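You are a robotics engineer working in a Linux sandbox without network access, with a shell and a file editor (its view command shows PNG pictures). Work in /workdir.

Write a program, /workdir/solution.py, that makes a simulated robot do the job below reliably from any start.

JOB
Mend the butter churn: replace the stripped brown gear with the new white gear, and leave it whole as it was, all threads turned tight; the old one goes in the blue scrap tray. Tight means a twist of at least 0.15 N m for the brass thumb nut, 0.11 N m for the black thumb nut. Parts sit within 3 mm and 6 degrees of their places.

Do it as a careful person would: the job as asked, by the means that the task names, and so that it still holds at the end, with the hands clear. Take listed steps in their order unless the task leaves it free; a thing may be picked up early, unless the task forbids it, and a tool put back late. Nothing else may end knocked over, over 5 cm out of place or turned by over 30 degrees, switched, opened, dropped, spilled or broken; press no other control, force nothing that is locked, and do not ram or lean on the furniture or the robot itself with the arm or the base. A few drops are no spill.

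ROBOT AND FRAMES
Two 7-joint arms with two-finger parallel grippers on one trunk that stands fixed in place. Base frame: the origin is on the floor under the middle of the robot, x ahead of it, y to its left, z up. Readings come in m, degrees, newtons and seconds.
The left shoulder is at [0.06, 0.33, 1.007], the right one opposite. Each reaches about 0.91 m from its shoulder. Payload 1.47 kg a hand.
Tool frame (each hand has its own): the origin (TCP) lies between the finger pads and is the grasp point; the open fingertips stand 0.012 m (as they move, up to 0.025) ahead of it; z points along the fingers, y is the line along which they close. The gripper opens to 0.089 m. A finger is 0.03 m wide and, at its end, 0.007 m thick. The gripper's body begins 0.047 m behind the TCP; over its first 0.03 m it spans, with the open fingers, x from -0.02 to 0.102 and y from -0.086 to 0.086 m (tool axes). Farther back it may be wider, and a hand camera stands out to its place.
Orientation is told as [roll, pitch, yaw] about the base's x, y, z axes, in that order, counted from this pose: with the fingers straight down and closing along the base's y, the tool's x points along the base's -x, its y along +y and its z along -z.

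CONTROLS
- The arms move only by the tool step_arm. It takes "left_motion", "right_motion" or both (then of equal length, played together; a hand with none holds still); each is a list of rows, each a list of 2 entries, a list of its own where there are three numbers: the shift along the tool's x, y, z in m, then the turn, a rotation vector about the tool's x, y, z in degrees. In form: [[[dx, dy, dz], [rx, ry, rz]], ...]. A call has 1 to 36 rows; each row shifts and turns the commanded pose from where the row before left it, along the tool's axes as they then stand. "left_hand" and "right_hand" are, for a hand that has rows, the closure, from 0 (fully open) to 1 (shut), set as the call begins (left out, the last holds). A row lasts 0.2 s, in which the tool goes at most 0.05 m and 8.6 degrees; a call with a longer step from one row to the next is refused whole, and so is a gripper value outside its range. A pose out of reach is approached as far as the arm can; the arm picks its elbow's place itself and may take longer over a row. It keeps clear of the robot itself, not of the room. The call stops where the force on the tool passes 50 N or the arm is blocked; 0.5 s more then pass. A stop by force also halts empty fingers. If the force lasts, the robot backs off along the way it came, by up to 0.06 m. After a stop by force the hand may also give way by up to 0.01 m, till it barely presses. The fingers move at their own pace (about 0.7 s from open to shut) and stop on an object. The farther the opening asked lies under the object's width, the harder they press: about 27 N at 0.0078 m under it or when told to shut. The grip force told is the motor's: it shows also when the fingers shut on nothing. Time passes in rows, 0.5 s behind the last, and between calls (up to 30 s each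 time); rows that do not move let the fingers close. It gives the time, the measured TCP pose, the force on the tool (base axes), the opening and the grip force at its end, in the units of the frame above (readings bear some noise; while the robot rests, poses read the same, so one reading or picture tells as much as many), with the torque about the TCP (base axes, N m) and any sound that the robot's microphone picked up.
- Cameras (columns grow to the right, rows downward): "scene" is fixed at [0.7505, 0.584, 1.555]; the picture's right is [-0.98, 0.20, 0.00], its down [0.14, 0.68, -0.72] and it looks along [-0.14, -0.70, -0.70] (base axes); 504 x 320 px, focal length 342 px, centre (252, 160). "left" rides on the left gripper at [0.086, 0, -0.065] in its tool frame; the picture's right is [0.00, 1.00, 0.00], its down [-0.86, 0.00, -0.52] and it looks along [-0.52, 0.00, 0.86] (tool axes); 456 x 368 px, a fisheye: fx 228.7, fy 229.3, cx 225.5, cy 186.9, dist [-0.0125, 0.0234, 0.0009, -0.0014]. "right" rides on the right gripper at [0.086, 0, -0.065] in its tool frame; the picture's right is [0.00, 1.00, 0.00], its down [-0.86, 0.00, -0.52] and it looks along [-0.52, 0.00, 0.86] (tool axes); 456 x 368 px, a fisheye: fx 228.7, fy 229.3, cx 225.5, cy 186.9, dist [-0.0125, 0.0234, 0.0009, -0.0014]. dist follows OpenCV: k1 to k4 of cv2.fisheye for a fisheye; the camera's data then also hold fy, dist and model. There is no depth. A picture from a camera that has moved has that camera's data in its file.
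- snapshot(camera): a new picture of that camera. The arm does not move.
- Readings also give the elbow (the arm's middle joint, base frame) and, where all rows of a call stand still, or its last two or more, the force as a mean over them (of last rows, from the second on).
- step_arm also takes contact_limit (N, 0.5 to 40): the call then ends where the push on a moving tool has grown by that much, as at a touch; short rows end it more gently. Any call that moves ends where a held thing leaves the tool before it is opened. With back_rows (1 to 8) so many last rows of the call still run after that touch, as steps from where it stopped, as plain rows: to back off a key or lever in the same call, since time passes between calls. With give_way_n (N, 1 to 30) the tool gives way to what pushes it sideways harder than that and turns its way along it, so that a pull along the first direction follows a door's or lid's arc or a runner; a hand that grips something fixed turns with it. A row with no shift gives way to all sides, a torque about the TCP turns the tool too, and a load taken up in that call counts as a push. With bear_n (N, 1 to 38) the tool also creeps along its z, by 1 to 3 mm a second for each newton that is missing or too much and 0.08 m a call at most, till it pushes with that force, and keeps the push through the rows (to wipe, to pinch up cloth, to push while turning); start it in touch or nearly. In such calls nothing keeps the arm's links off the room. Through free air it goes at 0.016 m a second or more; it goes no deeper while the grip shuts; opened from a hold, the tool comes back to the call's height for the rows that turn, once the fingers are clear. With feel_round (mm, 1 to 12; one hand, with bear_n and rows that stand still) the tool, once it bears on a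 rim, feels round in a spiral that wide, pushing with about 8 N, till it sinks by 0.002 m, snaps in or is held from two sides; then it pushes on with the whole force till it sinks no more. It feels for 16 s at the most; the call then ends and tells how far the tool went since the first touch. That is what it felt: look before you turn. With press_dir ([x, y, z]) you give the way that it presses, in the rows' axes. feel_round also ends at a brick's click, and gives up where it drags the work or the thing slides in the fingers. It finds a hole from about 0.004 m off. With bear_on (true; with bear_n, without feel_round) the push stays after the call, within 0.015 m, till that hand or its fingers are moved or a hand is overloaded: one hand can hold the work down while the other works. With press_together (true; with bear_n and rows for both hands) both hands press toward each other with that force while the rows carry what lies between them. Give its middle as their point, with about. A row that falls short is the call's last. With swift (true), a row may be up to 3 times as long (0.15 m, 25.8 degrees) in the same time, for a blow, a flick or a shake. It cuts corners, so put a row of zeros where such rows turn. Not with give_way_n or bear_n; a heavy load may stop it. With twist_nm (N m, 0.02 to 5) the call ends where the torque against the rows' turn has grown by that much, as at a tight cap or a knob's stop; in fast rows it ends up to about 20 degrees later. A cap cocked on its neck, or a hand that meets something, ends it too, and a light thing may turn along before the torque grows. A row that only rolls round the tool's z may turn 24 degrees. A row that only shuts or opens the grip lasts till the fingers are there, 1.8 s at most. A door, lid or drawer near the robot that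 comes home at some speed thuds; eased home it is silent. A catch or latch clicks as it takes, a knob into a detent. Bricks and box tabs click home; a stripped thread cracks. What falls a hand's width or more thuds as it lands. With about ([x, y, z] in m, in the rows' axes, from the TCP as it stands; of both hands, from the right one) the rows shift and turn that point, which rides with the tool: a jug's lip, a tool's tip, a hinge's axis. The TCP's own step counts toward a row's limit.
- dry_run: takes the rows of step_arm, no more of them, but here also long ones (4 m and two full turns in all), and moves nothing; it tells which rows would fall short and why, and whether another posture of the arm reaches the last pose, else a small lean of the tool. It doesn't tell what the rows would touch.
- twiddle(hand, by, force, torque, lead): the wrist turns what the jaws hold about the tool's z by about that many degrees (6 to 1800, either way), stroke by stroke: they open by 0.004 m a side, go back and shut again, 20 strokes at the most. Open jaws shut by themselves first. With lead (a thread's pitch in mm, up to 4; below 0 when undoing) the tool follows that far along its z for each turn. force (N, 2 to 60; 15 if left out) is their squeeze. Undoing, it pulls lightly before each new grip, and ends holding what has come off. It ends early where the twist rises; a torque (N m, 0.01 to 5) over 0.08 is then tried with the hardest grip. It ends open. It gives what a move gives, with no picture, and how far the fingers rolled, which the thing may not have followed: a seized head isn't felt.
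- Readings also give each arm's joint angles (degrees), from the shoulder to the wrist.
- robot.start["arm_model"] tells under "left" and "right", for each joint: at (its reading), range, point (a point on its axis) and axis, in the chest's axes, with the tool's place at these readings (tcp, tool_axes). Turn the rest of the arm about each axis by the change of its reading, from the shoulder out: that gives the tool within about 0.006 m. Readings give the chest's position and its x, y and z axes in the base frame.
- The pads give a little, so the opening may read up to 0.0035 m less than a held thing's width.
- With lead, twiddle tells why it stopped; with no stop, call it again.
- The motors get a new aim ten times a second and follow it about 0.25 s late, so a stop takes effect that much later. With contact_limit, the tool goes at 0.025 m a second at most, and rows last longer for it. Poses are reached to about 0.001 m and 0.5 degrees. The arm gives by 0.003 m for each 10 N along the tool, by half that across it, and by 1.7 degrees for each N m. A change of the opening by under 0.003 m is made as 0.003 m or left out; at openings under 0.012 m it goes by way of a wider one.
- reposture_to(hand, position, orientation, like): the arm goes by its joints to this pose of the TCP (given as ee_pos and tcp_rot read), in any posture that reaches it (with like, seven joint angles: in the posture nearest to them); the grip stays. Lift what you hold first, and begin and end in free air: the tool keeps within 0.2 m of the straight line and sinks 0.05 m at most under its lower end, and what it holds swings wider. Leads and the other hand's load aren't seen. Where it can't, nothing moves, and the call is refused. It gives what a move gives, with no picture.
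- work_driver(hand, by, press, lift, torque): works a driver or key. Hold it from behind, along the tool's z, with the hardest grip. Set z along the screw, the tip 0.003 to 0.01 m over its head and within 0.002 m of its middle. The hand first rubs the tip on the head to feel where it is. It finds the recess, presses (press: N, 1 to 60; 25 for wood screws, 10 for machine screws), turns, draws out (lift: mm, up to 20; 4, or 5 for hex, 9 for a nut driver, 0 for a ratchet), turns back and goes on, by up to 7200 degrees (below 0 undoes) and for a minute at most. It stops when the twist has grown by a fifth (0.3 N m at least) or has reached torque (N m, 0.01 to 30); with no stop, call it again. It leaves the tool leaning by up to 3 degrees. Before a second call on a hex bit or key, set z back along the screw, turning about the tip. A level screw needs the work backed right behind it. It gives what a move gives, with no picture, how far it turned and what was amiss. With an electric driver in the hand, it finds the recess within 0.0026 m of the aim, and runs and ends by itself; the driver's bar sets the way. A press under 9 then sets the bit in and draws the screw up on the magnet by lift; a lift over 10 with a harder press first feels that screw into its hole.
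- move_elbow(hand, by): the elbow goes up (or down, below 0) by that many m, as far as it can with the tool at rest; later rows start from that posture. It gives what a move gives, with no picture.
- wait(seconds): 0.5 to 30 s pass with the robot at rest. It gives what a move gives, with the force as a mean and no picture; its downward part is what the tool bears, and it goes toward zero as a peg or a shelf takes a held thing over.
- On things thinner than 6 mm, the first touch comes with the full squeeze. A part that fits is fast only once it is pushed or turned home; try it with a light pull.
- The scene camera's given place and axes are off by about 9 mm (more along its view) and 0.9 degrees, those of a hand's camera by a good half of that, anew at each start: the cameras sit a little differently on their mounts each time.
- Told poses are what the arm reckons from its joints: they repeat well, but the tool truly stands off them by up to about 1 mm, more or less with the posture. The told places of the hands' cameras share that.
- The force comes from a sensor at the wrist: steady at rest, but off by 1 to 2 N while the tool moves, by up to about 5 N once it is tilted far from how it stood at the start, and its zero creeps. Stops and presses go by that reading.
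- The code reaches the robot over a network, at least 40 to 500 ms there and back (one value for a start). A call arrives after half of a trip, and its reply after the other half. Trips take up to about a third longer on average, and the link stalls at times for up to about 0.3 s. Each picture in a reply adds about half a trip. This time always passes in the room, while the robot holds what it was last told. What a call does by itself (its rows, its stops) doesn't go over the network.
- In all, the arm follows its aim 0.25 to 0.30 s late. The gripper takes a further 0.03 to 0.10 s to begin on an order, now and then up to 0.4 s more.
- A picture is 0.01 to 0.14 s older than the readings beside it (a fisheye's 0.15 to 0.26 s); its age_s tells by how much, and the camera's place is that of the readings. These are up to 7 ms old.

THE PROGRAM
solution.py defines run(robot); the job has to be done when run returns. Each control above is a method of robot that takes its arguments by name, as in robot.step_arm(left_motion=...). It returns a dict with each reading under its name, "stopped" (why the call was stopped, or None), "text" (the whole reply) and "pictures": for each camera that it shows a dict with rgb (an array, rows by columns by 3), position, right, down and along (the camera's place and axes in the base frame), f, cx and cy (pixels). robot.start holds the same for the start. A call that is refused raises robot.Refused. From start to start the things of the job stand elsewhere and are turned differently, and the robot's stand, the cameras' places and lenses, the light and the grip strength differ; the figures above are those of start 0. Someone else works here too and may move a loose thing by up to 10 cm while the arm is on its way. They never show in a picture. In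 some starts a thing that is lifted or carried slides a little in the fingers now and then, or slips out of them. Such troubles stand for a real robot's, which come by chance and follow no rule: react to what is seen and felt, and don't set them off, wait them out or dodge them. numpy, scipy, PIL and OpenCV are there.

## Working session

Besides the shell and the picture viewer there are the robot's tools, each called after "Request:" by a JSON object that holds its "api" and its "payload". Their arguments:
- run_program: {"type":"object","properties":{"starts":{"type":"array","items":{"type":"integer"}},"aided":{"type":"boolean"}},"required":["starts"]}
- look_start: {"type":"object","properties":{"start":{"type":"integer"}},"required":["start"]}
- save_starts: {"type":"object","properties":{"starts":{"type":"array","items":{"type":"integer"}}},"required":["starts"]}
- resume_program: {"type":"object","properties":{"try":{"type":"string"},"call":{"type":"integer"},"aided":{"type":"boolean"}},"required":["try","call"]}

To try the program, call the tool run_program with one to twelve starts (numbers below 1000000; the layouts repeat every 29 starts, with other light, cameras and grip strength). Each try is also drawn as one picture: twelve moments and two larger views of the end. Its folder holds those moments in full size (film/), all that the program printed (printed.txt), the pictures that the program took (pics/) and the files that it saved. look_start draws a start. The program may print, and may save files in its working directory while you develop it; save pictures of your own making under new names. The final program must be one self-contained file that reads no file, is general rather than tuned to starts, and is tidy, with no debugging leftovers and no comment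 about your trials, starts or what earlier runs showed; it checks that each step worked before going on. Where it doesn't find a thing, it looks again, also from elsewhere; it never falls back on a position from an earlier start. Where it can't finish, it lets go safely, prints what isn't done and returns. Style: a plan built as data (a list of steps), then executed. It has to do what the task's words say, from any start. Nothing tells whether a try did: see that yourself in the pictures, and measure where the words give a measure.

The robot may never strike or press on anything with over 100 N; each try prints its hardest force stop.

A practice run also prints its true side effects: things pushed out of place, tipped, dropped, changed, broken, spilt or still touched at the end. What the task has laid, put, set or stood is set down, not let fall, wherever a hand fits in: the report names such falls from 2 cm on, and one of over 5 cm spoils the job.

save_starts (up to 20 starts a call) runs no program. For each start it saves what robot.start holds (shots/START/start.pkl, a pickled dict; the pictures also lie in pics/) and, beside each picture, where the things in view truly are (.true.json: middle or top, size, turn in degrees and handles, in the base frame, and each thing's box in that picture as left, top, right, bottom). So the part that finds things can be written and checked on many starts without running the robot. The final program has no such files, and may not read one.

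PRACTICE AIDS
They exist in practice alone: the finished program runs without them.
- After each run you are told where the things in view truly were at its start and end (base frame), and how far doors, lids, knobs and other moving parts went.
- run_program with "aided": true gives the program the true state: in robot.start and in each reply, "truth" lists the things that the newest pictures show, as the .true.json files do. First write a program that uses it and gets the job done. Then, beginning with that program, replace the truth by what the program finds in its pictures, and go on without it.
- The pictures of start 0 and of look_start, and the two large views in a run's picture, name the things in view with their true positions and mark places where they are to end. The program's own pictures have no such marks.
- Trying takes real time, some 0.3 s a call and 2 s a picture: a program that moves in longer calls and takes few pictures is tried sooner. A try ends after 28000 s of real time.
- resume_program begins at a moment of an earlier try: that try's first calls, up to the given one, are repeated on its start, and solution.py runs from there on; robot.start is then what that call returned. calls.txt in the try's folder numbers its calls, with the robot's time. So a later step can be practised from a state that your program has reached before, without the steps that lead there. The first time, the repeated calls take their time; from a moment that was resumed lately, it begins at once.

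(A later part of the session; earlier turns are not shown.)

```bash
cd /workdir && wc -l src/*.py && cat src/a_head.py src/b_things.py src/c_hand.py
```

```text
  117 src/a_head.py
  115 src/b_things.py
  204 src/c_hand.py
  157 src/d_vision.py
  152 src/e_room.py
  134 src/f_eyes.py
  322 src/g_job.py
   31 src/h_run.py
 1232 total
"""Mends the butter churn: takes it apart, swaps the gear and puts it together again.

Lengths are in m, angles in degrees.  A hand's pose is (x, y, z, yaw, lean x, lean y), where the lean
tells how far the fingers point away from straight down.  A thing's place is (x, y, z of its foot, yaw).
"""
from dataclasses import dataclass
from itertools import product

import cv2
import numpy as np
from scipy import ndimage
from scipy.optimize import least_squares
from scipy.spatial.transform import Rotation


class Trouble(Exception):
    """A step did not work."""


# ---------------------------------------------------------------- geometry

FINGERS_DOWN = np.diag([-1.0, 1.0, -1.0])
UP = np.array([0.0, 0.0, 1.0])


def norm(v):
    return np.linalg.norm(v, axis=-1)


def unit(v):
    return v / np.maximum(norm(v), 1e-9)[..., None]


def wrap(angle, period=360.0):
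    return (angle + period / 2) % period - period / 2


def heading(yaw):
    a = np.radians(yaw)
    return np.stack([np.cos(a), np.sin(a), np.zeros_like(a)], -1)


def bearing(v):
    return np.degrees(np.arctan2(v[..., 1], v[..., 0]))


def turned(rotvec):
    return Rotation.from_rotvec(rotvec, degrees=True).as_matrix()


def yawed(yaw):
    return turned(np.multiply.outer(yaw, UP))


def axes_of(pose):
    """The tool's axes, as columns, at one pose or at many."""
    lean = np.stack([pose[..., 5], -pose[..., 4], np.zeros_like(pose[..., 4])], -1)
    return turned(lean) @ yawed(pose[..., 3]) @ FINGERS_DOWN


def pose_of(position, axes, near_yaw):
    z = axes[:, 2]
    lean = unit(z[:2]) * np.degrees(np.arctan2(norm(z[:2]), -z[2]))
    upright = turned([-lean[1], lean[0], 0.0]) @ axes @ FINGERS_DOWN
    return np.r_[position, near_yaw + wrap(bearing(upright[:, 0]) - near_yaw), lean]


def tool_pose(position, yaw, tilt=0.0):
    """Poses with a level closing line; a tilt swings the fingers toward the camera's side."""
    yaw = np.asarray(yaw, float)
    lean = -np.asarray(tilt, float)[..., None] * heading(yaw)[..., :2]
    return np.concatenate([position, yaw[..., None], lean], -1)


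def shifted(pose, dx=0.0, dy=0.0, dz=0.0, yaw=0.0):
    return pose + np.array([dx, dy, dz, yaw, 0.0, 0.0])


def point_of(place, x=0.0, z=0.0):
    """The point x along a thing's own axis and z over its foot."""
    return place[..., :3] + x * heading(place[..., 3]) + z * UP


def placed(points, place):
    """Points of a thing's frame in the base frame."""
    return points @ yawed(place[3]).T + place[:3]


def backed(poses, distance):
    """The poses drawn back along their fingers."""
    return poses - distance * np.concatenate([axes_of(poses)[..., 2], np.zeros_like(poses[..., :3])], -1)


def grid(low, high, cell, z=0.0):
    x, y = (np.arange(a, b, cell) for a, b in zip(low[:2], high[:2]))
    return np.stack(np.broadcast_arrays(x[:, None], y[None], z), -1)


def ramp(value, low, high):
    return np.clip((value - low) / (high - low), 0, 1)


def sampled(poses, step, turn):
    """Poses along the straight legs between the given ones, without the first."""
    out = []
    for a, b in zip(poses, poses[1:]):
        angle = np.hypot(b[3] - a[3], norm(b[4:] - a[4:]))
        count = int(np.ceil(max(norm(b[:3] - a[:3]) / step, angle / turn, 1e-6)))
        out += [a + (b - a) * (i + 1) / count for i in range(count)]
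    return np.array(out)


def tips_ahead(opening):
    """How far the fingertips stand ahead of the TCP."""
    return float(np.interp(opening, [0.0, 0.022, 0.036, 0.06, 0.089], [0.0247, 0.025, 0.0243, 0.0212, 0.0126]))


# ---------------------------------------------------------------- the things of the job


@dataclass(frozen=True)
class Solid:
    """An upright prism with rounded corners; its middle lies x along the thing's own axis."""
    x: float
    length: float
    width: float
    corner: float
    bottom: float
    top: float

    def outline(self, spacing):
        """Points round its outline, and their outward normals."""
        a, b, r = self.length / 2 - self.corner, self.width / 2 - self.corner, self.corner
        corners = np.array([(a, -b, 0), (a, b, 0), (-a, b, 0), (-a, -b, 0), (a, -b, 0)])
        points, normals = [], []
        for k, (start, end) in enumerate(zip(corners, corners[1:])):
            side, arc = (int(np.ceil(length / spacing - 1e-6)) for length in (norm(end - start), np.pi / 2 * r))
            points += [start + (end - start) * (i + 0.5) / side for i in range(side)] + [end] * arc
            normals += [90.0 * k] * side + [90.0 * (k + (i + 0.5) / arc) for i in range(arc)]
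        normals = heading(np.array(normals))
        return np.array(points) + r * normals + [self.x, 0.0, 0.0], normals

    def shell(self, spacing):
        ring = self.outline(spacing)[0]
        return np.vstack([ring + self.bottom * UP, ring + self.top * UP])

    def distance(self, points):
        """Signed distance of points that are given in the thing's frame."""
        x = np.abs(points[..., 0] - self.x) - self.length / 2 + self.corner
        y = np.abs(points[..., 1]) - self.width / 2 + self.corner
        flat = np.hypot(np.maximum(x, 0), np.maximum(y, 0)) + np.minimum(np.maximum(x, y), 0) - self.corner
        high = np.maximum(points[..., 2] - self.top, self.bottom - points[..., 2])
        return np.hypot(np.maximum(flat, 0), np.maximum(high, 0)) + np.minimum(np.maximum(flat, high), 0)


def cylinder(diameter, bottom, top, x=0.0):
    return Solid(x, diameter, diameter, diameter / 2, bottom, top)


@dataclass(frozen=True)
class Mark:
    """A coloured piece of a thing, as the cameras see it."""
    solid: Solid
    colour: str
    weight: float = 1.0     # its part in the thing's score; below 0 where the colour is missing
    edge: str = "solid"     # the edge that stands out: all the "solid", its "far" side, its "top" face, or none


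@dataclass(eq=False)
class Thing:
    name: str
    solids: tuple
    marks: tuple
    round: bool = False
    width: float = 0.0      # between the fingers, which take it round its own origin
    grip_z: float = 0.0     # height of the TCP over its foot
    seat: tuple = ()        # x and z of its foot on the churn
    lift: float = 0.0       # how far it rises from its seat till it is free
    pitch: float = 0.0
    tight: float = 0.0
    where: str = "churn"    # or "table", "hand", "tray"
    place: np.ndarray = None

    @property
    def height(self):
        return max(solid.top for solid in self.solids)

    @property
    def radius(self):
        return max(abs(solid.x) + solid.length / 2 for solid in self.solids)

    def shell(self, spacing):
        return np.vstack([solid.shell(spacing) for solid in self.solids])

    def distance(self, points):
        points = (points - self.place[:3]) @ yawed(self.place[3])
        return np.min([solid.distance(points) for solid in self.solids], 0)


STUD_X, POST_X = -0.0315, 0.0315
JAR, LID = Solid(0.0, 0.116, 0.116, 0.025, 0.0, 0.135), cylinder(0.098, 0.135, 0.154)
HOUSING = Solid(0.0075, 0.108, 0.058, 0.011, 0.154, 0.172)
COVERED = Solid(0.0075, 0.108, 0.058, 0.011, 0.172, 0.182)
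HANDLE = Solid(-0.092, 0.07, 0.018, 0.0, 0.15, 0.168)
STUD, POST = cylinder(0.005, 0.182, 0.191, STUD_X), cylinder(0.006, 0.172, 0.230, POST_X)
TRAY, TRAY_FLOOR = Solid(0.0, 0.11, 0.09, 0.014, 0.0, 0.022), 0.004
DISC, SHAFT = cylinder(0.047, 0.0, 0.008), cylinder(0.0205, 0.008, 0.045)
SQUARE = Solid(0.0, 0.014, 0.014, 0.0, 0.045, 0.060)
COVER = Solid(0.0, 0.108, 0.058, 0.011, 0.0, 0.010)
HUB, ARM = cylinder(0.03, 0.0, 0.016), Solid(0.036, 0.042, 0.014, 0.0, 0.0, 0.006)
KNOB = cylinder(0.02, 0.012, 0.042, 0.067)
BRASS, BLACK = cylinder(0.024, 0.0, 0.015), cylinder(0.025, 0.0, 0.016)


def make_things():
    gear = dict(solids=(DISC, SHAFT, SQUARE), round=True, width=0.0205, grip_z=0.046, seat=(POST_X, 0.160), lift=0.070)
    nut = dict(round=True, grip_z=0.028, lift=0.009)
    things = [
        Thing("churn", (JAR, LID, HOUSING, HANDLE, STUD, POST), (), where="table"),
        Thing("tray", (TRAY,), (Mark(TRAY, "blue"),), where="table"),
        Thing("white gear", marks=(Mark(DISC, "grey"), Mark(SHAFT, "grey", 0.0, "far")), where="table", **gear),
        Thing("brown gear", marks=(Mark(DISC, "amber"), Mark(SHAFT, "amber", 0.0, "far")), **gear),
        Thing("cover", (COVER,), (Mark(COVER, "red"), Mark(cylinder(0.016, 0.0, 0.005, 0.024), "red", -0.2, "")),
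              width=0.058, grip_z=0.0235, seat=(HOUSING.x, HOUSING.top), lift=0.058),
        Thing("crank", (HUB, ARM, KNOB), (Mark(HUB, "grey", 0.5, "top"), Mark(ARM, "grey", 0.3, "top"),
                                          Mark(KNOB, "amber", 0.4)),
              width=0.03, grip_z=0.028, seat=(POST_X, 0.205), lift=0.025),
        Thing("brass nut", (BRASS,), (Mark(BRASS, "brass"),), width=0.024, seat=(STUD_X, 0.182),
              pitch=0.0008, tight=0.15, **nut),
        Thing("black nut", (BLACK,), (Mark(BLACK, "black"),), width=0.025, seat=(POST_X, 0.221),
              pitch=0.001, tight=0.11, **nut)]
    return {thing.name: thing for thing in things}
# ---------------------------------------------------------------- a hand and its arm

FULL_OPENING = 0.0888
STILL = [[0.0, 0.0, 0.0], [0.0, 0.0, 0.0]]
CAMERA_AT = np.array([0.086, 0.0, -0.065])
WRIST_RANGE = 155.0
NO_LOAD = np.zeros((0, 4))


def tilt_of(pose):
    return -float(pose[4:] @ heading(pose[3])[:2])


def load_of(thing, place, pose):
    """Small balls, in the tool's axes, round a thing that is held at this pose."""
    points = (placed(thing.shell(0.012), place) - pose[:3]) @ axes_of(pose)
    return np.c_[points, np.full(len(points), 0.001)]


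class Hand:
    """Moves one hand, keeps track of its commanded pose and knows the arm's shape."""

    def __init__(self, robot, side):
        self.robot, self.side, self.reply = robot, side, robot.start
        self.sign = 1.0 if side == "left" else -1.0
        self.model = robot.start["arm_model"][side]
        self.chest = np.array(robot.start["chest position"])
        points, tcp = np.array(self.model["point"]), np.array(self.model["tcp"])
        self.shoulder = points[0] + self.chest
        self.upper, self.fore = norm(points[3] - points[0]), norm(points[4] - points[3])
        self.length = float((tcp - points[4]) @ np.array(self.model["tool_axes"][2]))
        self.offset = np.sqrt(norm(tcp - points[4]) ** 2 - self.length ** 2)
        self.rest = tool_pose(np.r_[self.shoulder[:2] + [0.33, -0.05 * self.sign], self.shoulder[2] + 0.12], 180.0)
        self.aim = self.rest.copy()
        self.aim = self.pose
        self.mount, self.calibrated = np.zeros(7), False
        self.held, self.hold, self.load = None, None, NO_LOAD

    def reading(self, name):
        return np.array(self.reply[f"{self.side}_{name}"], float)

    @property
    def pose(self):
        axes = Rotation.from_euler("xyz", self.reading("tcp_rot"), degrees=True).as_matrix() @ FINGERS_DOWN
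        return pose_of(self.reading("ee_pos"), axes, self.aim[3])

    @property
    def opening(self):
        return float(self.reading("gripper_width"))

    def outward(self, position):
        """The yaw at which the wrist is in the middle of its range, with the camera facing the robot."""
        return 180.0 + bearing(position[..., :3] - self.shoulder)

    def wrist_yaw(self, position, yaw):
        middle = self.outward(position)
        return middle + wrap(yaw - middle)

    def take(self, thing):
        """Notes where in the hand a thing lies, from its place and the hand's pose."""
        pose = self.pose
        self.held, thing.where = thing, "hand"
        self.hold = np.r_[(thing.place[:3] - pose[:3]) @ yawed(pose[3]), thing.place[3] - pose[3], tilt_of(self.aim)]
        self.load = load_of(thing, thing.place, pose)

    def give_up(self, where):
        """Notes that the held thing is now elsewhere, at the place where the hand has it."""
        self.held.place, self.held.where = self.held_place, where
        self.held, self.load = None, NO_LOAD

    @property
    def held_place(self):
        pose = self.pose
        return np.r_[placed(self.hold[:3], pose), pose[3] + self.hold[3]]

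    def poses_for(self, position, yaw):
        """The poses, at these yaws of the hand, that bring the held thing's foot to these positions."""
        return tool_pose(position - yawed(yaw) @ self.hold[:3], yaw, np.full_like(yaw, self.hold[4]))

    def play(self, rows, opening=None, **options):
        if opening is not None:
            options[f"{self.side}_hand"] = float(np.clip(1 - opening / FULL_OPENING, 0, 1))
        self.reply = self.robot.step_arm(**{f"{self.side}_motion": rows}, **options)
        return self.reply["stopped"]

    def move(self, *poses, step=0.035, turn=8.0, settle=0, opening=None, **options):
        """Goes through the poses; tells why it stopped, if it did.  Rows are cut to the robot's resolution."""
        targets = sampled([self.aim, *poses], step, turn)
        for first in range(0, len(targets), 32):
            chunk, rows = targets[first:first + 32], []
            start, position, axes = self.aim, self.aim[:3], axes_of(self.aim)
            for target in chunk:
                shift = np.round(axes.T @ (target[:3] - position), 4)
                rotvec = np.round(Rotation.from_matrix(axes.T @ axes_of(target)).as_rotvec(degrees=True), 1)
                position, axes = position + axes @ shift, axes @ turned(rotvec)
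                rows.append([shift.tolist(), rotvec.tolist()])
            last = first + 32 >= len(targets)
            stopped = self.play(rows + [STILL] * (settle if last else 0), opening, **options)
            self.aim = pose_of(position, axes, chunk[-1][3])
            if stopped:
                self.resume_from(np.vstack([start, chunk]))
                return stopped
            if last and not options:
                error = self.pose - self.aim
                astray = norm(error[:3]) > 0.003 or norm(error[3:]) > 1.5
                self.aim = self.aim + error * (1.0 if astray else 0.3 if settle else 0.0)
        return None

    def resume_from(self, path):
        """After a stop the commanded pose lies on the path as far as the tool got, or is the measured one."""
        path = sampled(list(path), 0.0002, 1.0)
        self.aim = path[np.argmin(norm(path[:, :3] - self.reading("ee_pos")))]
        if "row's line" not in self.reply["text"] or norm(self.aim[:3] - self.pose[:3]) > 0.003:
            self.aim = self.pose

    def feel(self, dz, force, step=0.003):
        """Goes up or down slowly; tells whether it met something."""
        return bool(self.move(shifted(self.aim, dz=dz), step=step, contact_limit=force))

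    def grip(self, opening):
        self.play([STILL], opening)
        return self.opening

    def roll(self, yaw, dz=0.0, rate=23.0, opening=None, **options):
        """Rolls the upright hand to a yaw, after the fingers have had time to move; tells whether it stopped."""
        count = int(np.ceil(abs(yaw - self.aim[3]) / rate)) or 1
        turns = np.diff(np.round(np.linspace(0, self.aim[3] - yaw, count + 1), 1))
        sinks = np.diff(np.round(np.linspace(0, -dz, count + 1), 4))
        rows = [[[0.0, 0.0, float(s)], [0.0, 0.0, float(t)]] for s, t in zip(sinks, turns)]
        before = self.reading("joint angles")[6]
        stopped = self.play([STILL] * (0 if opening is None else 4) + rows, opening, **options)
        if stopped or "bear_n" in options:
            self.adopt_roll(before)
        else:
            self.aim = shifted(self.aim, dz=-sinks.sum(), yaw=-turns.sum())
        return bool(stopped)

    def adopt_roll(self, joint_before):
        """Takes the measured pose for the commanded one after the wrist has rolled by an unknown angle."""
        self.aim = shifted(self.aim, yaw=self.sign * (self.reading("joint angles")[6] - joint_before))
        self.aim = self.pose

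    def tool_at(self, joints):
        """The tool's position and axes at these joint angles."""
        position, axes = np.array(self.model["tcp"]), np.array(self.model["tool_axes"]).T
        for angle, at, point, axis in list(zip(joints, *(self.model[k] for k in ("at", "point", "axis"))))[::-1]:
            turn = turned(unit(np.array(axis)) * (angle - at))
            position, axes = turn @ (position - point) + point, turn @ axes
        return position + self.chest, axes

    def straighten(self):
        """Goes to the rest pose with the elbow up, in the plane of shoulder and wrist."""
        def miss(joints):
            position, axes = self.tool_at(joints)
            twist = Rotation.from_matrix(axes.T @ axes_of(self.rest)).as_rotvec()
            return np.r_[position - self.rest[:3], 0.2 * twist, 1e-3 * joints[2]]

        joints = least_squares(miss, [0.0, -10.0, 0.0, 110.0, 0.0, 80.0, 0.0]).x
        self.reply = self.robot.reposture_to(hand=self.side, position=self.rest[:3].tolist(),
                                             orientation=[0.0, 0.0, 180.0], like=joints.tolist())
        self.aim = self.rest.copy()
        if norm(self.pose[:3] - self.rest[:3]) > 0.01:
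            self.aim = self.pose
            raise Trouble(f"the {self.side} arm did not get to its rest pose")

    def limbs(self, poses):
        """For many poses: how much reach is to spare, the wrist, the forearm's way and the wrist's outer side."""
        z = axes_of(poses)[:, :, 2]
        flange = poses[:, :3] - self.length * z
        forearm = unit(flange - self.shoulder) - 0.25 * UP
        for _ in range(4):
            across = unit(forearm - z * np.sum(forearm * z, -1, keepdims=True))
            wrist = flange - self.offset * across
            span = norm(wrist - self.shoulder)
            line = (wrist - self.shoulder) / span[:, None]
            above = unit(UP - line * line[:, 2:])
            cosine = (self.fore ** 2 + span ** 2 - self.upper ** 2) / (2 * self.fore * span)
            dip = (np.arccos(np.clip(cosine, -1, 1)) + 0.22)[:, None]
            forearm = line * np.cos(dip) - above * np.sin(dip)
        hinge = np.cross(forearm, z)
        twisted = np.sum(unit(hinge) * np.cross(above, line), -1) < 0.5
        wound = np.abs(poses[:, 3] - self.outward(poses)) > WRIST_RANGE + 10
        spare = np.where(twisted | wound | (norm(hinge) < 0.15), -1.0, self.upper + self.fore - span)
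        return spare, wrist, forearm, self.sign * unit(hinge)

    def spheres(self, poses, opening, load):
        """For many poses: the reach to spare and balls that enclose arm, hand and load (in tool axes)."""
        spare, wrist, forearm, outer = self.limbs(poses)
        tip, half = tips_ahead(opening), opening / 2
        balls = [(0.093, 0, -0.075, 0.026), (0.06, 0, -0.105, 0.015), (-0.045, 0, -0.11, 0.027),
                 (0, 0, -0.17, 0.045), (0, 0, -0.21, 0.045), (0, 0, -0.25, 0.045), *load]
        for s in (1, -1):
            balls += [(x, s * (half + 0.004), tip - back, 0.008) for x in (-0.008, 0.008) for back in (0.008, 0.026)]
            balls += [(0, s * (half + 0.016), -0.03, 0.018), (0, s * (0.046 + half / 2), -0.058, 0.018),
                      (0, s * 0.02, -0.08, 0.036), (0, s * 0.015, -0.12, 0.04)]
        balls = np.array(balls, float)
        centres = poses[:, None, :3] + np.einsum("nij,kj->nki", axes_of(poses), balls[:, :3])
        arm = np.array([(0, -0.015, 0.048), (0, 0.06, 0.043), (0.06, 0.065, 0.04), (0.12, 0.035, 0.043),
                        (0.18, 0, 0.046), (0.25, 0, 0.05), (0.32, 0, 0.055)])
        limbs = wrist[:, None] - arm[:, :1] * forearm[:, None] + arm[:, 1:2] * outer[:, None]
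        link = (wrist + poses[:, :3] - 0.18 * axes_of(poses)[:, :, 2])[:, None] / 2
        return spare, np.concatenate([centres, limbs, link], 1), np.r_[balls[:, 3], arm[:, 2], 0.045]
```

```bash
cd /workdir && cat src/d_vision.py src/e_room.py
```

```text
# ---------------------------------------------------------------- seeing

# Colours are told against the table's wood.  Each has a contrast, for edges, and a share from 0 to 1, for areas.
COLOURS = {
    "red": ((1, -1, 0), lambda r, g, b: ramp(1 - g / r, 0.14, 0.26) * ramp(b / g, 0.6, 0.85)),
    "blue": ((-1, 0, 1), lambda r, g, b: ramp(1 - r / g, 0.13, 0.22) * ramp(1 - r / b, 0.3, 0.4)),
    "brass": ((0, 1, -1), lambda r, g, b: ramp(1 - b / g, 0.18, 0.32)),
    "amber": ((0, 1, -1), lambda r, g, b: ramp(1 - b / g, 0.04, 0.11)),
    "grey": ((-1, 0, 1), lambda r, g, b: ramp(1 - r / b, 0.05, 0.13) * ramp(r / g, 0.7, 0.85)),
    "black": ((-1, 0, 0), lambda r, g, b: ramp(0.85 - r, 0.0, 0.25) * ramp(1 - r / b, 0.05, 0.13)),
    "wood": ((0, 0, 0), lambda r, g, b: ramp(0.11 - np.hypot(1 - r / g, 1 - b / g), 0.0, 0.06))}
CAMERA_SLANT = 31.2     # between the hand camera's view and the fingers
FREE_VIEW = 40.0        # the fingers hide what lies farther than this from their own direction
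MOUNT_SPREAD = [0.005] * 3 + [0.5] * 3 + [0.3]


def wood_colour(rgb):
    """The colour of the largest warm area of a picture."""
    pixels = cv2.blur(rgb, (5, 5))[::4, ::4].reshape(-1, 3)
    pixels = pixels[(pixels[:, 1] > 50) & (pixels[:, 1] > 0.72 * pixels[:, 0]) & (pixels[:, 2] > 0.6 * pixels[:, 1])]
    hues = pixels[:, ::2] / pixels[:, 1:2]
    warmth = hues[:, 0] - hues[:, 1]
    chosen = warmth > np.quantile(warmth, 0.8)
    for _ in range(4):
        chosen = norm(hues - np.median(hues[chosen], 0)) < 0.06
    hue = np.median(hues[chosen], 0)
    return np.median(pixels[chosen, 1]) * np.array([hue[0], 1.0, hue[1]])


class View:
    """A picture of a hand's camera.

    The mount corrects the camera's told place: a shift, a turn and the pixels by which blur eats into outlines.
    """

    def __init__(self, picture, mount, free=FREE_VIEW):
        self.picture, self.mount, self.free = picture, mount, free
        self.position = np.array(picture["position"])
        self.axes = Rotation.from_matrix(np.array([picture[k] for k in ("right", "down", "along")]).T).as_matrix()
        rgb = picture["rgb"].astype(np.float32)
        self.tint = (rgb / wood_colour(rgb)).astype(np.float32)
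        self.hidden = np.zeros(rgb.shape[:2], np.uint8)

    @property
    def eye(self):
        return self.position + self.axes @ self.mount[:3]

    def rays(self, points):
        return (points - self.eye) @ self.axes @ turned(self.mount[3:6])

    def pixels(self, points):
        rays, lens = self.rays(points), self.picture
        angle = np.arctan2(norm(rays[..., :2]), rays[..., 2])
        radius = angle * np.polyval([*lens["dist"][::-1], 1.0], angle ** 2)
        return unit(rays[..., :2]) * radius[..., None] * [lens["f"], lens["fy"]] + [lens["cx"], lens["cy"]]

    def shows(self, points):
        rays = self.rays(points)
        inside = norm(rays[..., :2]) < 1.6 * rays[..., 2]
        inside &= CAMERA_SLANT + np.degrees(np.arctan2(rays[..., 1], rays[..., 2])) < self.free
        return inside & (read(1.0 - self.hidden, self.pixels(points)) > 0.99)

    def hide(self, things):
        """Marks what these things cover, so that it isn't taken for something else."""
        self.hidden[:] = 0
        for thing in things:
            for solid in thing.solids:
                corners = placed(solid.shell(0.005), thing.place)
                if np.all(self.rays(corners)[:, 2] > 0):
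                    cv2.fillConvexPoly(self.hidden, cv2.convexHull(self.pixels(corners).astype(np.int32)), 1)
        self.hidden = cv2.dilate(self.hidden, np.ones((5, 5), np.uint8))

    def contrast(self, colour):
        return self.tint @ np.array(COLOURS[colour][0], np.float32)

    def share(self, colour):
        return COLOURS[colour][1](*cv2.split(cv2.GaussianBlur(self.tint, (0, 0), 0.8) + 0.03))

    def plan(self, colour, cells):
        """The share of a colour at each of these points, and 0 where they can't be seen."""
        return read(self.share(colour), self.pixels(cells)) * self.shows(cells)


def read(image, pixels):
    """The image's values between its pixels, and 0 outside it."""
    return ndimage.map_coordinates(image, [pixels[..., 1], pixels[..., 0]], order=1, output=np.float32)


def search(views, marks, cells, yaws, allowed=True):
    """The score and the place, among level cells and yaws, at which the marks stand out best."""
    marks = [mark for mark in marks if mark.weight]
    cell = cells[1, 0, 0] - cells[0, 0, 0]
    half = np.ceil((max(abs(mark.solid.x) + mark.solid.length / 2 for mark in marks) + 0.015) / cell) * cell
    window = grid([-half] * 2, [half + cell / 2] * 2, cell)
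    plans = [[view.plan(mark.colour, cells + mark.solid.top * UP) for mark in marks] for view in views]
    best = (-np.inf, None)
    for yaw in yaws:
        scores = np.zeros((len(views),) + cells.shape[:2])
        for k, mark in enumerate(marks):
            distance = mark.solid.distance(window @ yawed(yaw) + mark.solid.top * UP)
            inside, ring = distance <= 1e-9, (distance > 0.003) & (distance < 0.014)
            kernel = mark.weight * (inside / inside.sum() - (mark.weight > 0) * ring / ring.sum())
            scores += [cv2.filter2D(plan[k], -1, kernel, borderType=cv2.BORDER_CONSTANT) for plan in plans]
        score = (0.7 * scores.max(0) + 0.3 * scores.mean(0)) * allowed
        at = np.unravel_index(np.argmax(score), score.shape)
        best = max(best, (score[at], np.r_[cells[at], yaw]), key=lambda pair: pair[0])
    return best


def edges(view, marks, place, span):
    """Rows of: outline point in the thing's frame, the edge found near it, the edge's normal and its weight."""
    turn, found = yawed(place[3]), []
    steps = np.arange(-span - 1.0, span + 1.01, 0.25)
    for mark in (mark for mark in marks if mark.edge):
        points, normals = mark.solid.outline(min(0.002, mark.solid.length / 8))
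        facing = np.sum(normals * ((view.eye - place[:3]) @ turn - points), 1) > 0
        points[:, 2] = np.where(facing & (mark.edge == "solid"), mark.solid.bottom, mark.solid.top)
        world = placed(points, place)
        pixels = view.pixels(world)
        along = unit(view.pixels(world + 1e-4 * np.cross(UP, normals) @ turn.T) - pixels)
        across = np.stack([-along[:, 1], along[:, 0]], 1)
        profile = read(view.contrast(mark.colour), pixels[:, None] + steps[:, None] * across[:, None])
        fall = ndimage.gaussian_filter1d(profile, 3.0, axis=1, order=1, mode="nearest") * (4 if mark.weight < 0 else -4)
        peak = 1 + np.argmax(fall[:, 1:-1] * (1 - 0.4 * (steps[1:-1] / steps[-1]) ** 2), 1)
        before, top, after = (fall[np.arange(len(peak)), peak + k] for k in (-1, 0, 1))
        bend = np.minimum(before + after - 2 * top, -1e-9)
        offset = steps[peak] + 0.25 * np.clip((before - after) / (2 * bend), -1, 1)
        weight = ramp(top, 0.01, 0.05) * (np.abs(offset) <= span)
        seen = view.shows(world) & ~(facing & (mark.edge == "far"))
        found.append(np.c_[points, pixels + offset[:, None] * across, across, weight][seen])
    return np.vstack(found)


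def fit(views, marks, place, free=(0, 1, 3), spans=(5, 3, 1.5), calibrate=False):
    """Moves a place, and if asked the views' common mount, till the marks' outlines lie on edges.

    Gives the place and the share of the outlines that does so.
    """
    free, start, place, mount = list(free), place, place.copy(), views[0].mount
    scale = np.r_[np.array([0.01, 0.01, 0.01, 10.0])[free], MOUNT_SPREAD if calibrate else []]

    def misses(x):
        place[free] = start[free] + (x * scale)[:len(free)]
        if calibrate:
            mount[:] = (x * scale)[len(free):]
        return np.concatenate([np.sum((view.pixels(placed(e[:, :3], place)) - e[:, 3:5]) * e[:, 5:7], 1)
                               for view, e in zip(views, found)]) - mount[6]

    x = np.r_[np.zeros(len(free)), mount if calibrate else []] / scale
    for span in spans:
        found = [edges(view, marks, place, span) for view in views]
        weights = np.concatenate([e[:, 7] for e in found])
        if weights.sum() < 6:
            return start, 0.0
        x = least_squares(lambda x: np.r_[misses(x) * weights, 0.5 * x], x, loss="soft_l1", f_scale=0.15 * span).x
        off = misses(x)
    return place, float(np.mean((np.abs(off) < 1.2) * weights))
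# ---------------------------------------------------------------- room to move

CELL = 0.005
MAP_LOW, MAP_HIGH = np.array([0.25, -1.0]), np.array([1.3, 1.0])
MARGIN = 0.015          # wanted between the arm and everything else
LEAST_GAP = 0.003


class Room:
    """The table top and what stands on and round it; finds poses and paths that keep clear."""

    def __init__(self, things):
        self.things = things
        self.table_z = self.inland = self.open = self.wall = None

    def cells(self):
        return grid(MAP_LOW, MAP_HIGH, CELL, self.table_z)

    def map_table(self, views):
        """Takes the wood that the views show for the table top.  Behind and beside it things may stand."""
        cells = self.cells()
        wood = np.max([view.plan("wood", cells) for view in views], 0) > 0.5
        labels, _ = ndimage.label(ndimage.binary_opening(wood, iterations=4))
        table = (labels == 1 + np.argmax(np.bincount(labels.ravel())[1:])).astype(np.uint8)
        hull = cv2.fillConvexPoly(np.zeros_like(table), cv2.convexHull(cv2.findNonZero(table)), 1)
        for thing in self.standing():
            table[norm(cells[..., :2] - thing.place[:2]) < thing.radius + 0.025] = 1
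        table = ndimage.binary_fill_holes(table & hull)
        beside = ~table.any(0) & table.any(1)[:, None]
        blocked = ~table & (np.maximum.accumulate(table, 0) | beside)
        self.inland = CELL * ndimage.distance_transform_edt(table)
        self.open = CELL * (ndimage.distance_transform_edt(~blocked) - ndimage.distance_transform_edt(blocked))
        self.wall = cells[0, table.sum(0) > 20, 1].min()

    @staticmethod
    def read(field, points):
        index = (points[..., :2] - MAP_LOW) / CELL
        return ndimage.map_coordinates(field, [index[..., 0], index[..., 1]], order=1, mode="nearest")

    def standing(self, ignore=()):
        return [t for t in self.things.values() if t.place is not None and t.where != "hand" and t not in ignore]

    def gaps(self, hand, poses, opening, load, ignore=()):
        """For many poses: how far arm, hand and load stay from everything; below 0 out of reach."""
        spare, centres, radii = hand.spheres(poses, opening, load)
        height = centres[..., 2] - self.table_z
        board = 0.94 * self.read(self.open, centres - 0.35 * height[..., None] * [1.0, 0.0, 0.0])
        gap = np.min([np.maximum(board, height - 0.3), centres[..., 1] - self.wall, height + 0.05], 0)
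        for thing in self.standing(ignore):
            near = norm(centres - thing.place[:3] - thing.height / 2 * UP) < thing.radius + thing.height / 2 + 0.1
            gap[near] = np.minimum(gap[near], thing.distance(centres[near]))
        return np.where(spare > 0.001, np.minimum((gap - radii).min(1), 0.05), spare - 0.01)

    def access(self, hand, poses, thing, load=NO_LOAD):
        """The gaps of open fingers that come down on a thing, or leave it, at these poses."""
        opening, tray = wide_for(thing), self.things["tray"]
        ignore = [thing, tray] if norm(poses[0, :2] - tray.place[:2]) < 0.01 else [thing]
        ways = np.vstack([poses, backed(poses, 0.03), backed(poses, 0.06), shifted(poses, dz=0.03)])
        return self.gaps(hand, ways, opening, load, ignore).reshape(4, -1).min(0)

    def route(self, hand, goal, opening, ignore=()):
        """Poses that lead the hand to the goal by a short and clear way."""
        def gaps(poses):
            return self.gaps(hand, poses, opening, hand.load, ignore)

        def vias(pose):
            inward = unit((hand.shoulder - pose[:3]) * [1, 1, 0])
            heights = {max(pose[2], z) for z in (pose[2] + 0.02, *(self.table_z + np.arange(0.12, 0.45, 0.06)))}
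            poses = np.array([np.r_[(pose[:3] + pull * inward)[:2], z, pose[3:]]
                              for z in sorted({pose[2], *heights}) for pull in (0.0, 0.04, 0.09, 0.16)])
            return [0] + [k for k in np.flatnonzero(gaps(poses) > LEAST_GAP) if k], poses

        def length(a, b):
            return max(norm(b[:3] - a[:3]), 0.002 * norm(b[3:] - a[3:])) + 0.3 * norm(b[:3] - a[:3])

        def penalty(a, b):
            key = (a.tobytes(), b.tobytes())
            if key not in known:
                poses = sampled([a, b], 0.01, 6.0)
                gap = gaps(poses)
                away = np.stack([norm(poses[:, :3] - end[:3]) for end in (start, goal)], 1)
                need = np.minimum(MARGIN, np.min(ends - 0.001 + 0.2 * away, 1))
                risky = np.any(gap < np.minimum(need, LEAST_GAP))
                off_table = (self.read(self.inland, poses) < 0.02).mean() * length(a, b) * (hand.held is not None)
                known[key] = np.inf if risky else 40 * np.max(need - gap, initial=0) + 2 * off_table
            return known[key]

        start, known, best = hand.aim, {}, (np.inf, None)
        ends = gaps(np.array([start, goal]))
        (firsts, leaving), (seconds, arriving) = vias(start), vias(goal)
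        paths = [[start, leaving[i], arriving[k], goal] for i, k in product(firsts, seconds)]
        for cost, path in sorted(((sum(map(length, p, p[1:])), p) for p in paths), key=lambda pair: pair[0]):
            for a, b in [path[:2], path[2:], path[1:3]]:
                cost += penalty(a, b) if cost < best[0] else 0.0
            best = min(best, (cost, path[1:]), key=lambda pair: pair[0])
        if best[1] is None:
            raise Trouble(f"the {hand.side} hand has no clear way")
        return best[1]

    def viewpoint(self, hand, thing, points, yaw, height):
        """A pose, near a yaw, from which the hand's camera sees these points of a thing from about overhead."""
        target = (points.min(0) + points.max(0)) / 2
        radial = unit((target - hand.shoulder) * [1, 1, 0])
        turn, lean, aside, back, extra = np.array(list(product(
            np.arange(-90, 91, 22.5), (0, 12, 24, 36), (0.02, 0.05, 0.09), (0, 0.04, 0.09, 0.15), (0, 0.04)))).T
        poses = np.c_[np.zeros((len(turn), 3)), hand.wrist_yaw(target, yaw + turn), lean[:, None] * radial[:2]]
        offset = -aside[:, None] * heading(poses[:, 3]) - back[:, None] * radial
        eyes = target + offset + (height + extra)[:, None] * UP
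        poses[:, :3] = eyes - axes_of(poses) @ CAMERA_AT
        rays = np.einsum("nki,nij->nkj", points - eyes[:, None], axes_of(poses))
        angles = np.degrees(np.arctan2(-rays[..., 0], rays[..., 2]))
        cut = np.mean((angles < -11) | (angles > free_view(hand) - 2) | (np.abs(rays[..., 1]) > rays[..., 2]), 1)
        sight = points[None, ::4, None] + np.linspace(0, 1, 12)[:, None] * (eyes[:, None] - points[::4])[:, :, None]
        others = [t for t in self.standing([thing]) if thing.where != "churn" and t.name == "churn"]
        hidden = sum(np.any(t.distance(sight) < 0.012, 2).mean(1) for t in others)
        cost = 8 * (cut + hidden) + 10 * norm(offset) + lean / 40 + np.abs(turn) / 60 + 5 * extra
        cost[self.gaps(hand, poses, hand.opening, hand.load) < MARGIN] = np.inf
        if not np.isfinite(cost.min()):
            raise Trouble(f"the {hand.side} hand can't get a view of the {thing.name}")
        return poses[np.argmin(cost)]

    def grasps(self, hand, thing, position, yaws, tilt, load=NO_LOAD):
        """Poses round a thing that stands at a position, each with a score that is above 0 where it has room."""
        poses = tool_pose(np.tile(position + thing.grip_z * UP, (len(yaws), 1)), hand.wrist_yaw(position, yaws),
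                          np.full(len(yaws), tilt))
        turns = (0, -45, 45) if thing.round and not tilt else (0,)
        gap = np.min([self.access(hand, shifted(poses, yaw=turn), thing, load) for turn in turns], 0)
        ease = 0.01 * (1 - np.abs(poses[:, 3] - hand.outward(position)) / 180)
        return poses, np.where(gap > 0.006, np.minimum(gap, 0.03) + ease, 0.0)

    def spots(self, hand, thing, near):
        """Free positions on the table within the upright hand's reach, the best first."""
        spots = self.cells()[::3, ::3].reshape(-1, 3)
        inland, span = self.read(self.inland, spots), norm(spots[:, :2] - hand.shoulder[:2])
        keep = (inland > 0.6 * thing.radius + 0.02) & (span < hand.upper + hand.fore + hand.offset - 0.012)
        spots, inland, span = spots[keep], inland[keep], span[keep]
        cost = 0.5 * norm(spots[:, :2] - near[:2]) + 2 * np.maximum(0.6 * thing.radius + 0.05 - inland, 0)
        cost += 2 * np.maximum(span - (hand.upper + hand.fore + 0.04), 0)
        for other in self.standing([thing]):
            distance = np.min([other.distance(spots + z * UP) for z in (0.0, 0.16)], 0) - 0.6 * thing.radius
            cost += np.where(distance > 0.025, 2 * np.maximum((0.1 if other.height > 0.05 else 0.05) - distance, 0), np.inf)
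        return spots[np.argsort(cost)[:np.isfinite(cost).sum()]]


def wide_for(thing):
    return min(thing.width + 0.026, 0.086)


def free_view(hand):
    """The angle from the fingers' direction up to which neither they nor their load hide the view."""
    rays = hand.load[:, :3] - CAMERA_AT
    return float(np.min(np.degrees(np.arctan2(-rays[:, 0], rays[:, 2])) - 2, initial=FREE_VIEW))
```

```bash
cd /workdir && cat src/f_eyes.py
```

```text
# ---------------------------------------------------------------- finding the things

SURVEY = [(0.57, -0.33, 30.0), (0.57, -0.11, 30.0), (0.57, 0.11, 30.0),     # x, y and tilt of the right hand
          (0.68, 0.02, 40.0), (0.70, -0.18, 40.0), (0.70, -0.34, 40.0), (0.48, -0.2, 30.0)]
SEEN = 0.42             # the least score of a thing that is there


class Scout:
    """Moves the hands through free air and keeps the things' places up to date."""

    def __init__(self, robot):
        self.robot, self.things = robot, make_things()
        self.churn, self.tray = self.things["churn"], self.things["tray"]
        self.cover, self.crank = self.things["cover"], self.things["crank"]
        self.left, self.right = Hand(robot, "left"), Hand(robot, "right")
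        self.room = Room(self.things)
        self.crank_turn = 0.0

    def check(self, hand, stopped=None):
        thing = hand.held
        if thing and abs(hand.opening - thing.width) > 0.005:
            hand.give_up("table")
            thing.place[2] = self.room.table_z
            raise Trouble(f"the {thing.name} has slipped out of the {hand.side} hand")
        if stopped:
            raise Trouble(f"the {hand.side} hand was stopped: {stopped}")

    def go(self, hand, goal, opening=None, ignore=(), settle=0):
        other = self.left if hand is self.right else self.right
        if norm(other.aim[:3] - other.rest[:3]) > 0.01:
            self.check(other, other.move(*self.room.route(other, other.rest, other.opening)))
        path = self.room.route(hand, goal, max(hand.opening, opening or 0.0), ignore)
        self.check(hand, hand.move(*path, opening=opening, settle=settle))

    def snap(self, hand):
        return View(self.robot.snapshot(camera=hand.side)["pictures"][hand.side], hand.mount, free_view(hand))

    def marks(self, thing):
        if thing is not self.churn:
            return thing.marks
        return Mark(COVERED if self.cover.where == "churn" else HOUSING, "red", 0.9, "far"), Mark(HANDLE, "amber", 0.3, "")

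    def seat_of(self, thing):
        turn = self.crank_turn if thing is self.crank else 0.0
        return np.r_[point_of(self.churn.place, *thing.seat), self.churn.place[3] + turn]

    def note(self, thing, place):
        """Notes a thing's place, and that of what it carries."""
        for other in self.things.values():
            if thing is self.tray and other.where == "tray":
                other.place[:2] += place[:2] - thing.place[:2]
        thing.place = place
        for other in self.things.values():
            if thing is self.churn and other.where == "churn":
                other.place = self.seat_of(other)

    def spot(self, thing, views, cells):
        """Looks for a thing on the table in these views; gives its place, or None."""
        carried = [t for t in self.things.values() if t.where == thing.name]
        for view in views:
            view.hide([] if thing is self.churn else self.room.standing([thing, *carried]))
        allowed = True if self.room.inland is None else self.room.read(self.room.inland, cells) > 0
        yaws = [0.0] if thing.round else np.arange(0.0, 180.0 if thing is self.tray else 360.0, 7.5)
        score, place = search(views, self.marks(thing), cells, yaws, allowed)
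        return place if score > SEEN else None

    def overview(self, index):
        x, y, tilt = SURVEY[index]
        pose = tool_pose(np.array([x, y, self.right.shoulder[2] + 0.14]), 180.0, tilt)
        if self.room.inland is None:
            self.check(self.right, self.right.move(pose, settle=1))
        else:
            self.go(self.right, pose, settle=1)
        return self.snap(self.right)

    def survey(self):
        """Looks over the table for its height and extent, the churn, the tray and the new gear."""
        views = [self.overview(index) for index in range(3)]

        def agreement(z):
            blue = np.sort([view.plan("blue", grid(MAP_LOW, MAP_HIGH, 0.01, z)) for view in views], 0)
            return blue[-2].sum() / (blue[-1].sum() + 10)

        self.room.table_z = max(np.arange(0.5, 0.95, 0.01), key=agreement) - TRAY.top / 2
        self.find(self.churn, views)
        place, _ = fit(views, self.marks(self.churn), self.churn.place, free=(0, 1, 2, 3), spans=(8, 5, 3, 2))
        self.room.table_z = place[2]
        self.note(self.churn, place)
        self.find(self.tray, views)
        self.room.map_table(views)
        self.find(self.things["white gear"], views)

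    def find(self, thing, views=()):
        """Searches the whole table, in the given views and then from more and more viewpoints."""
        views = list(views)
        for index in range(len(views), len(SURVEY) + 1):
            place = self.spot(thing, views, self.room.cells()) if len(views) > 1 else None
            if place is not None:
                return self.note(thing, place)
            views += [self.overview(index)] if index < len(SURVEY) else []
        raise Trouble(f"the {thing.name} is nowhere to be seen")

    def locate(self, hand, thing, yaw=None, height=0.19):
        """Takes a close look at a thing, till it is seen where it was last noted; gives that view."""
        marks = self.marks(thing)
        for _ in range(4):
            points = placed(np.vstack([mark.solid.shell(0.012) for mark in marks if mark.edge]), thing.place)
            wanted = hand.outward(thing.place) if yaw is None else yaw
            self.go(hand, self.room.viewpoint(hand, thing, points, wanted, height), settle=1)
            view = self.snap(hand)
            place = self.spot(thing, [view], grid(thing.place - 0.19, thing.place + 0.19, 0.002, self.room.table_z))
            if place is None:
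                self.find(thing)
                continue
            moved = norm(place[:2] - thing.place[:2])
            place, share = fit([view], marks, place, free=(0, 1) if thing.round else (0, 1, 3))
            self.note(thing, place)
            if moved < 0.02 and share > 0.3:
                return view
        raise Trouble(f"the {thing.name} can't be made out")

    def calibrate(self, hand, thing, free=(0, 1, 3)):
        """Finds how the hand's camera sits on its mount, from several views of one thing."""
        views, places = [], []
        for turn, height in ((0, 0.3), (-80, 0.19), (0, 0.17), (80, 0.19)):
            views.append(self.locate(hand, thing, hand.outward(thing.place) + turn, height))
            places.append(thing.place[:2])
        place, share = fit(views, self.marks(thing), thing.place, free, (16, 10, 6, 3, 1.5, 1.5), calibrate=True)
        if share < 0.55 or np.ptp(places, axis=0).max() > 0.03:
            hand.mount[:] = 0
            raise Trouble(f"the views of the {thing.name} don't agree")
        self.note(thing, place)
        hand.calibrated = True
        return views
```

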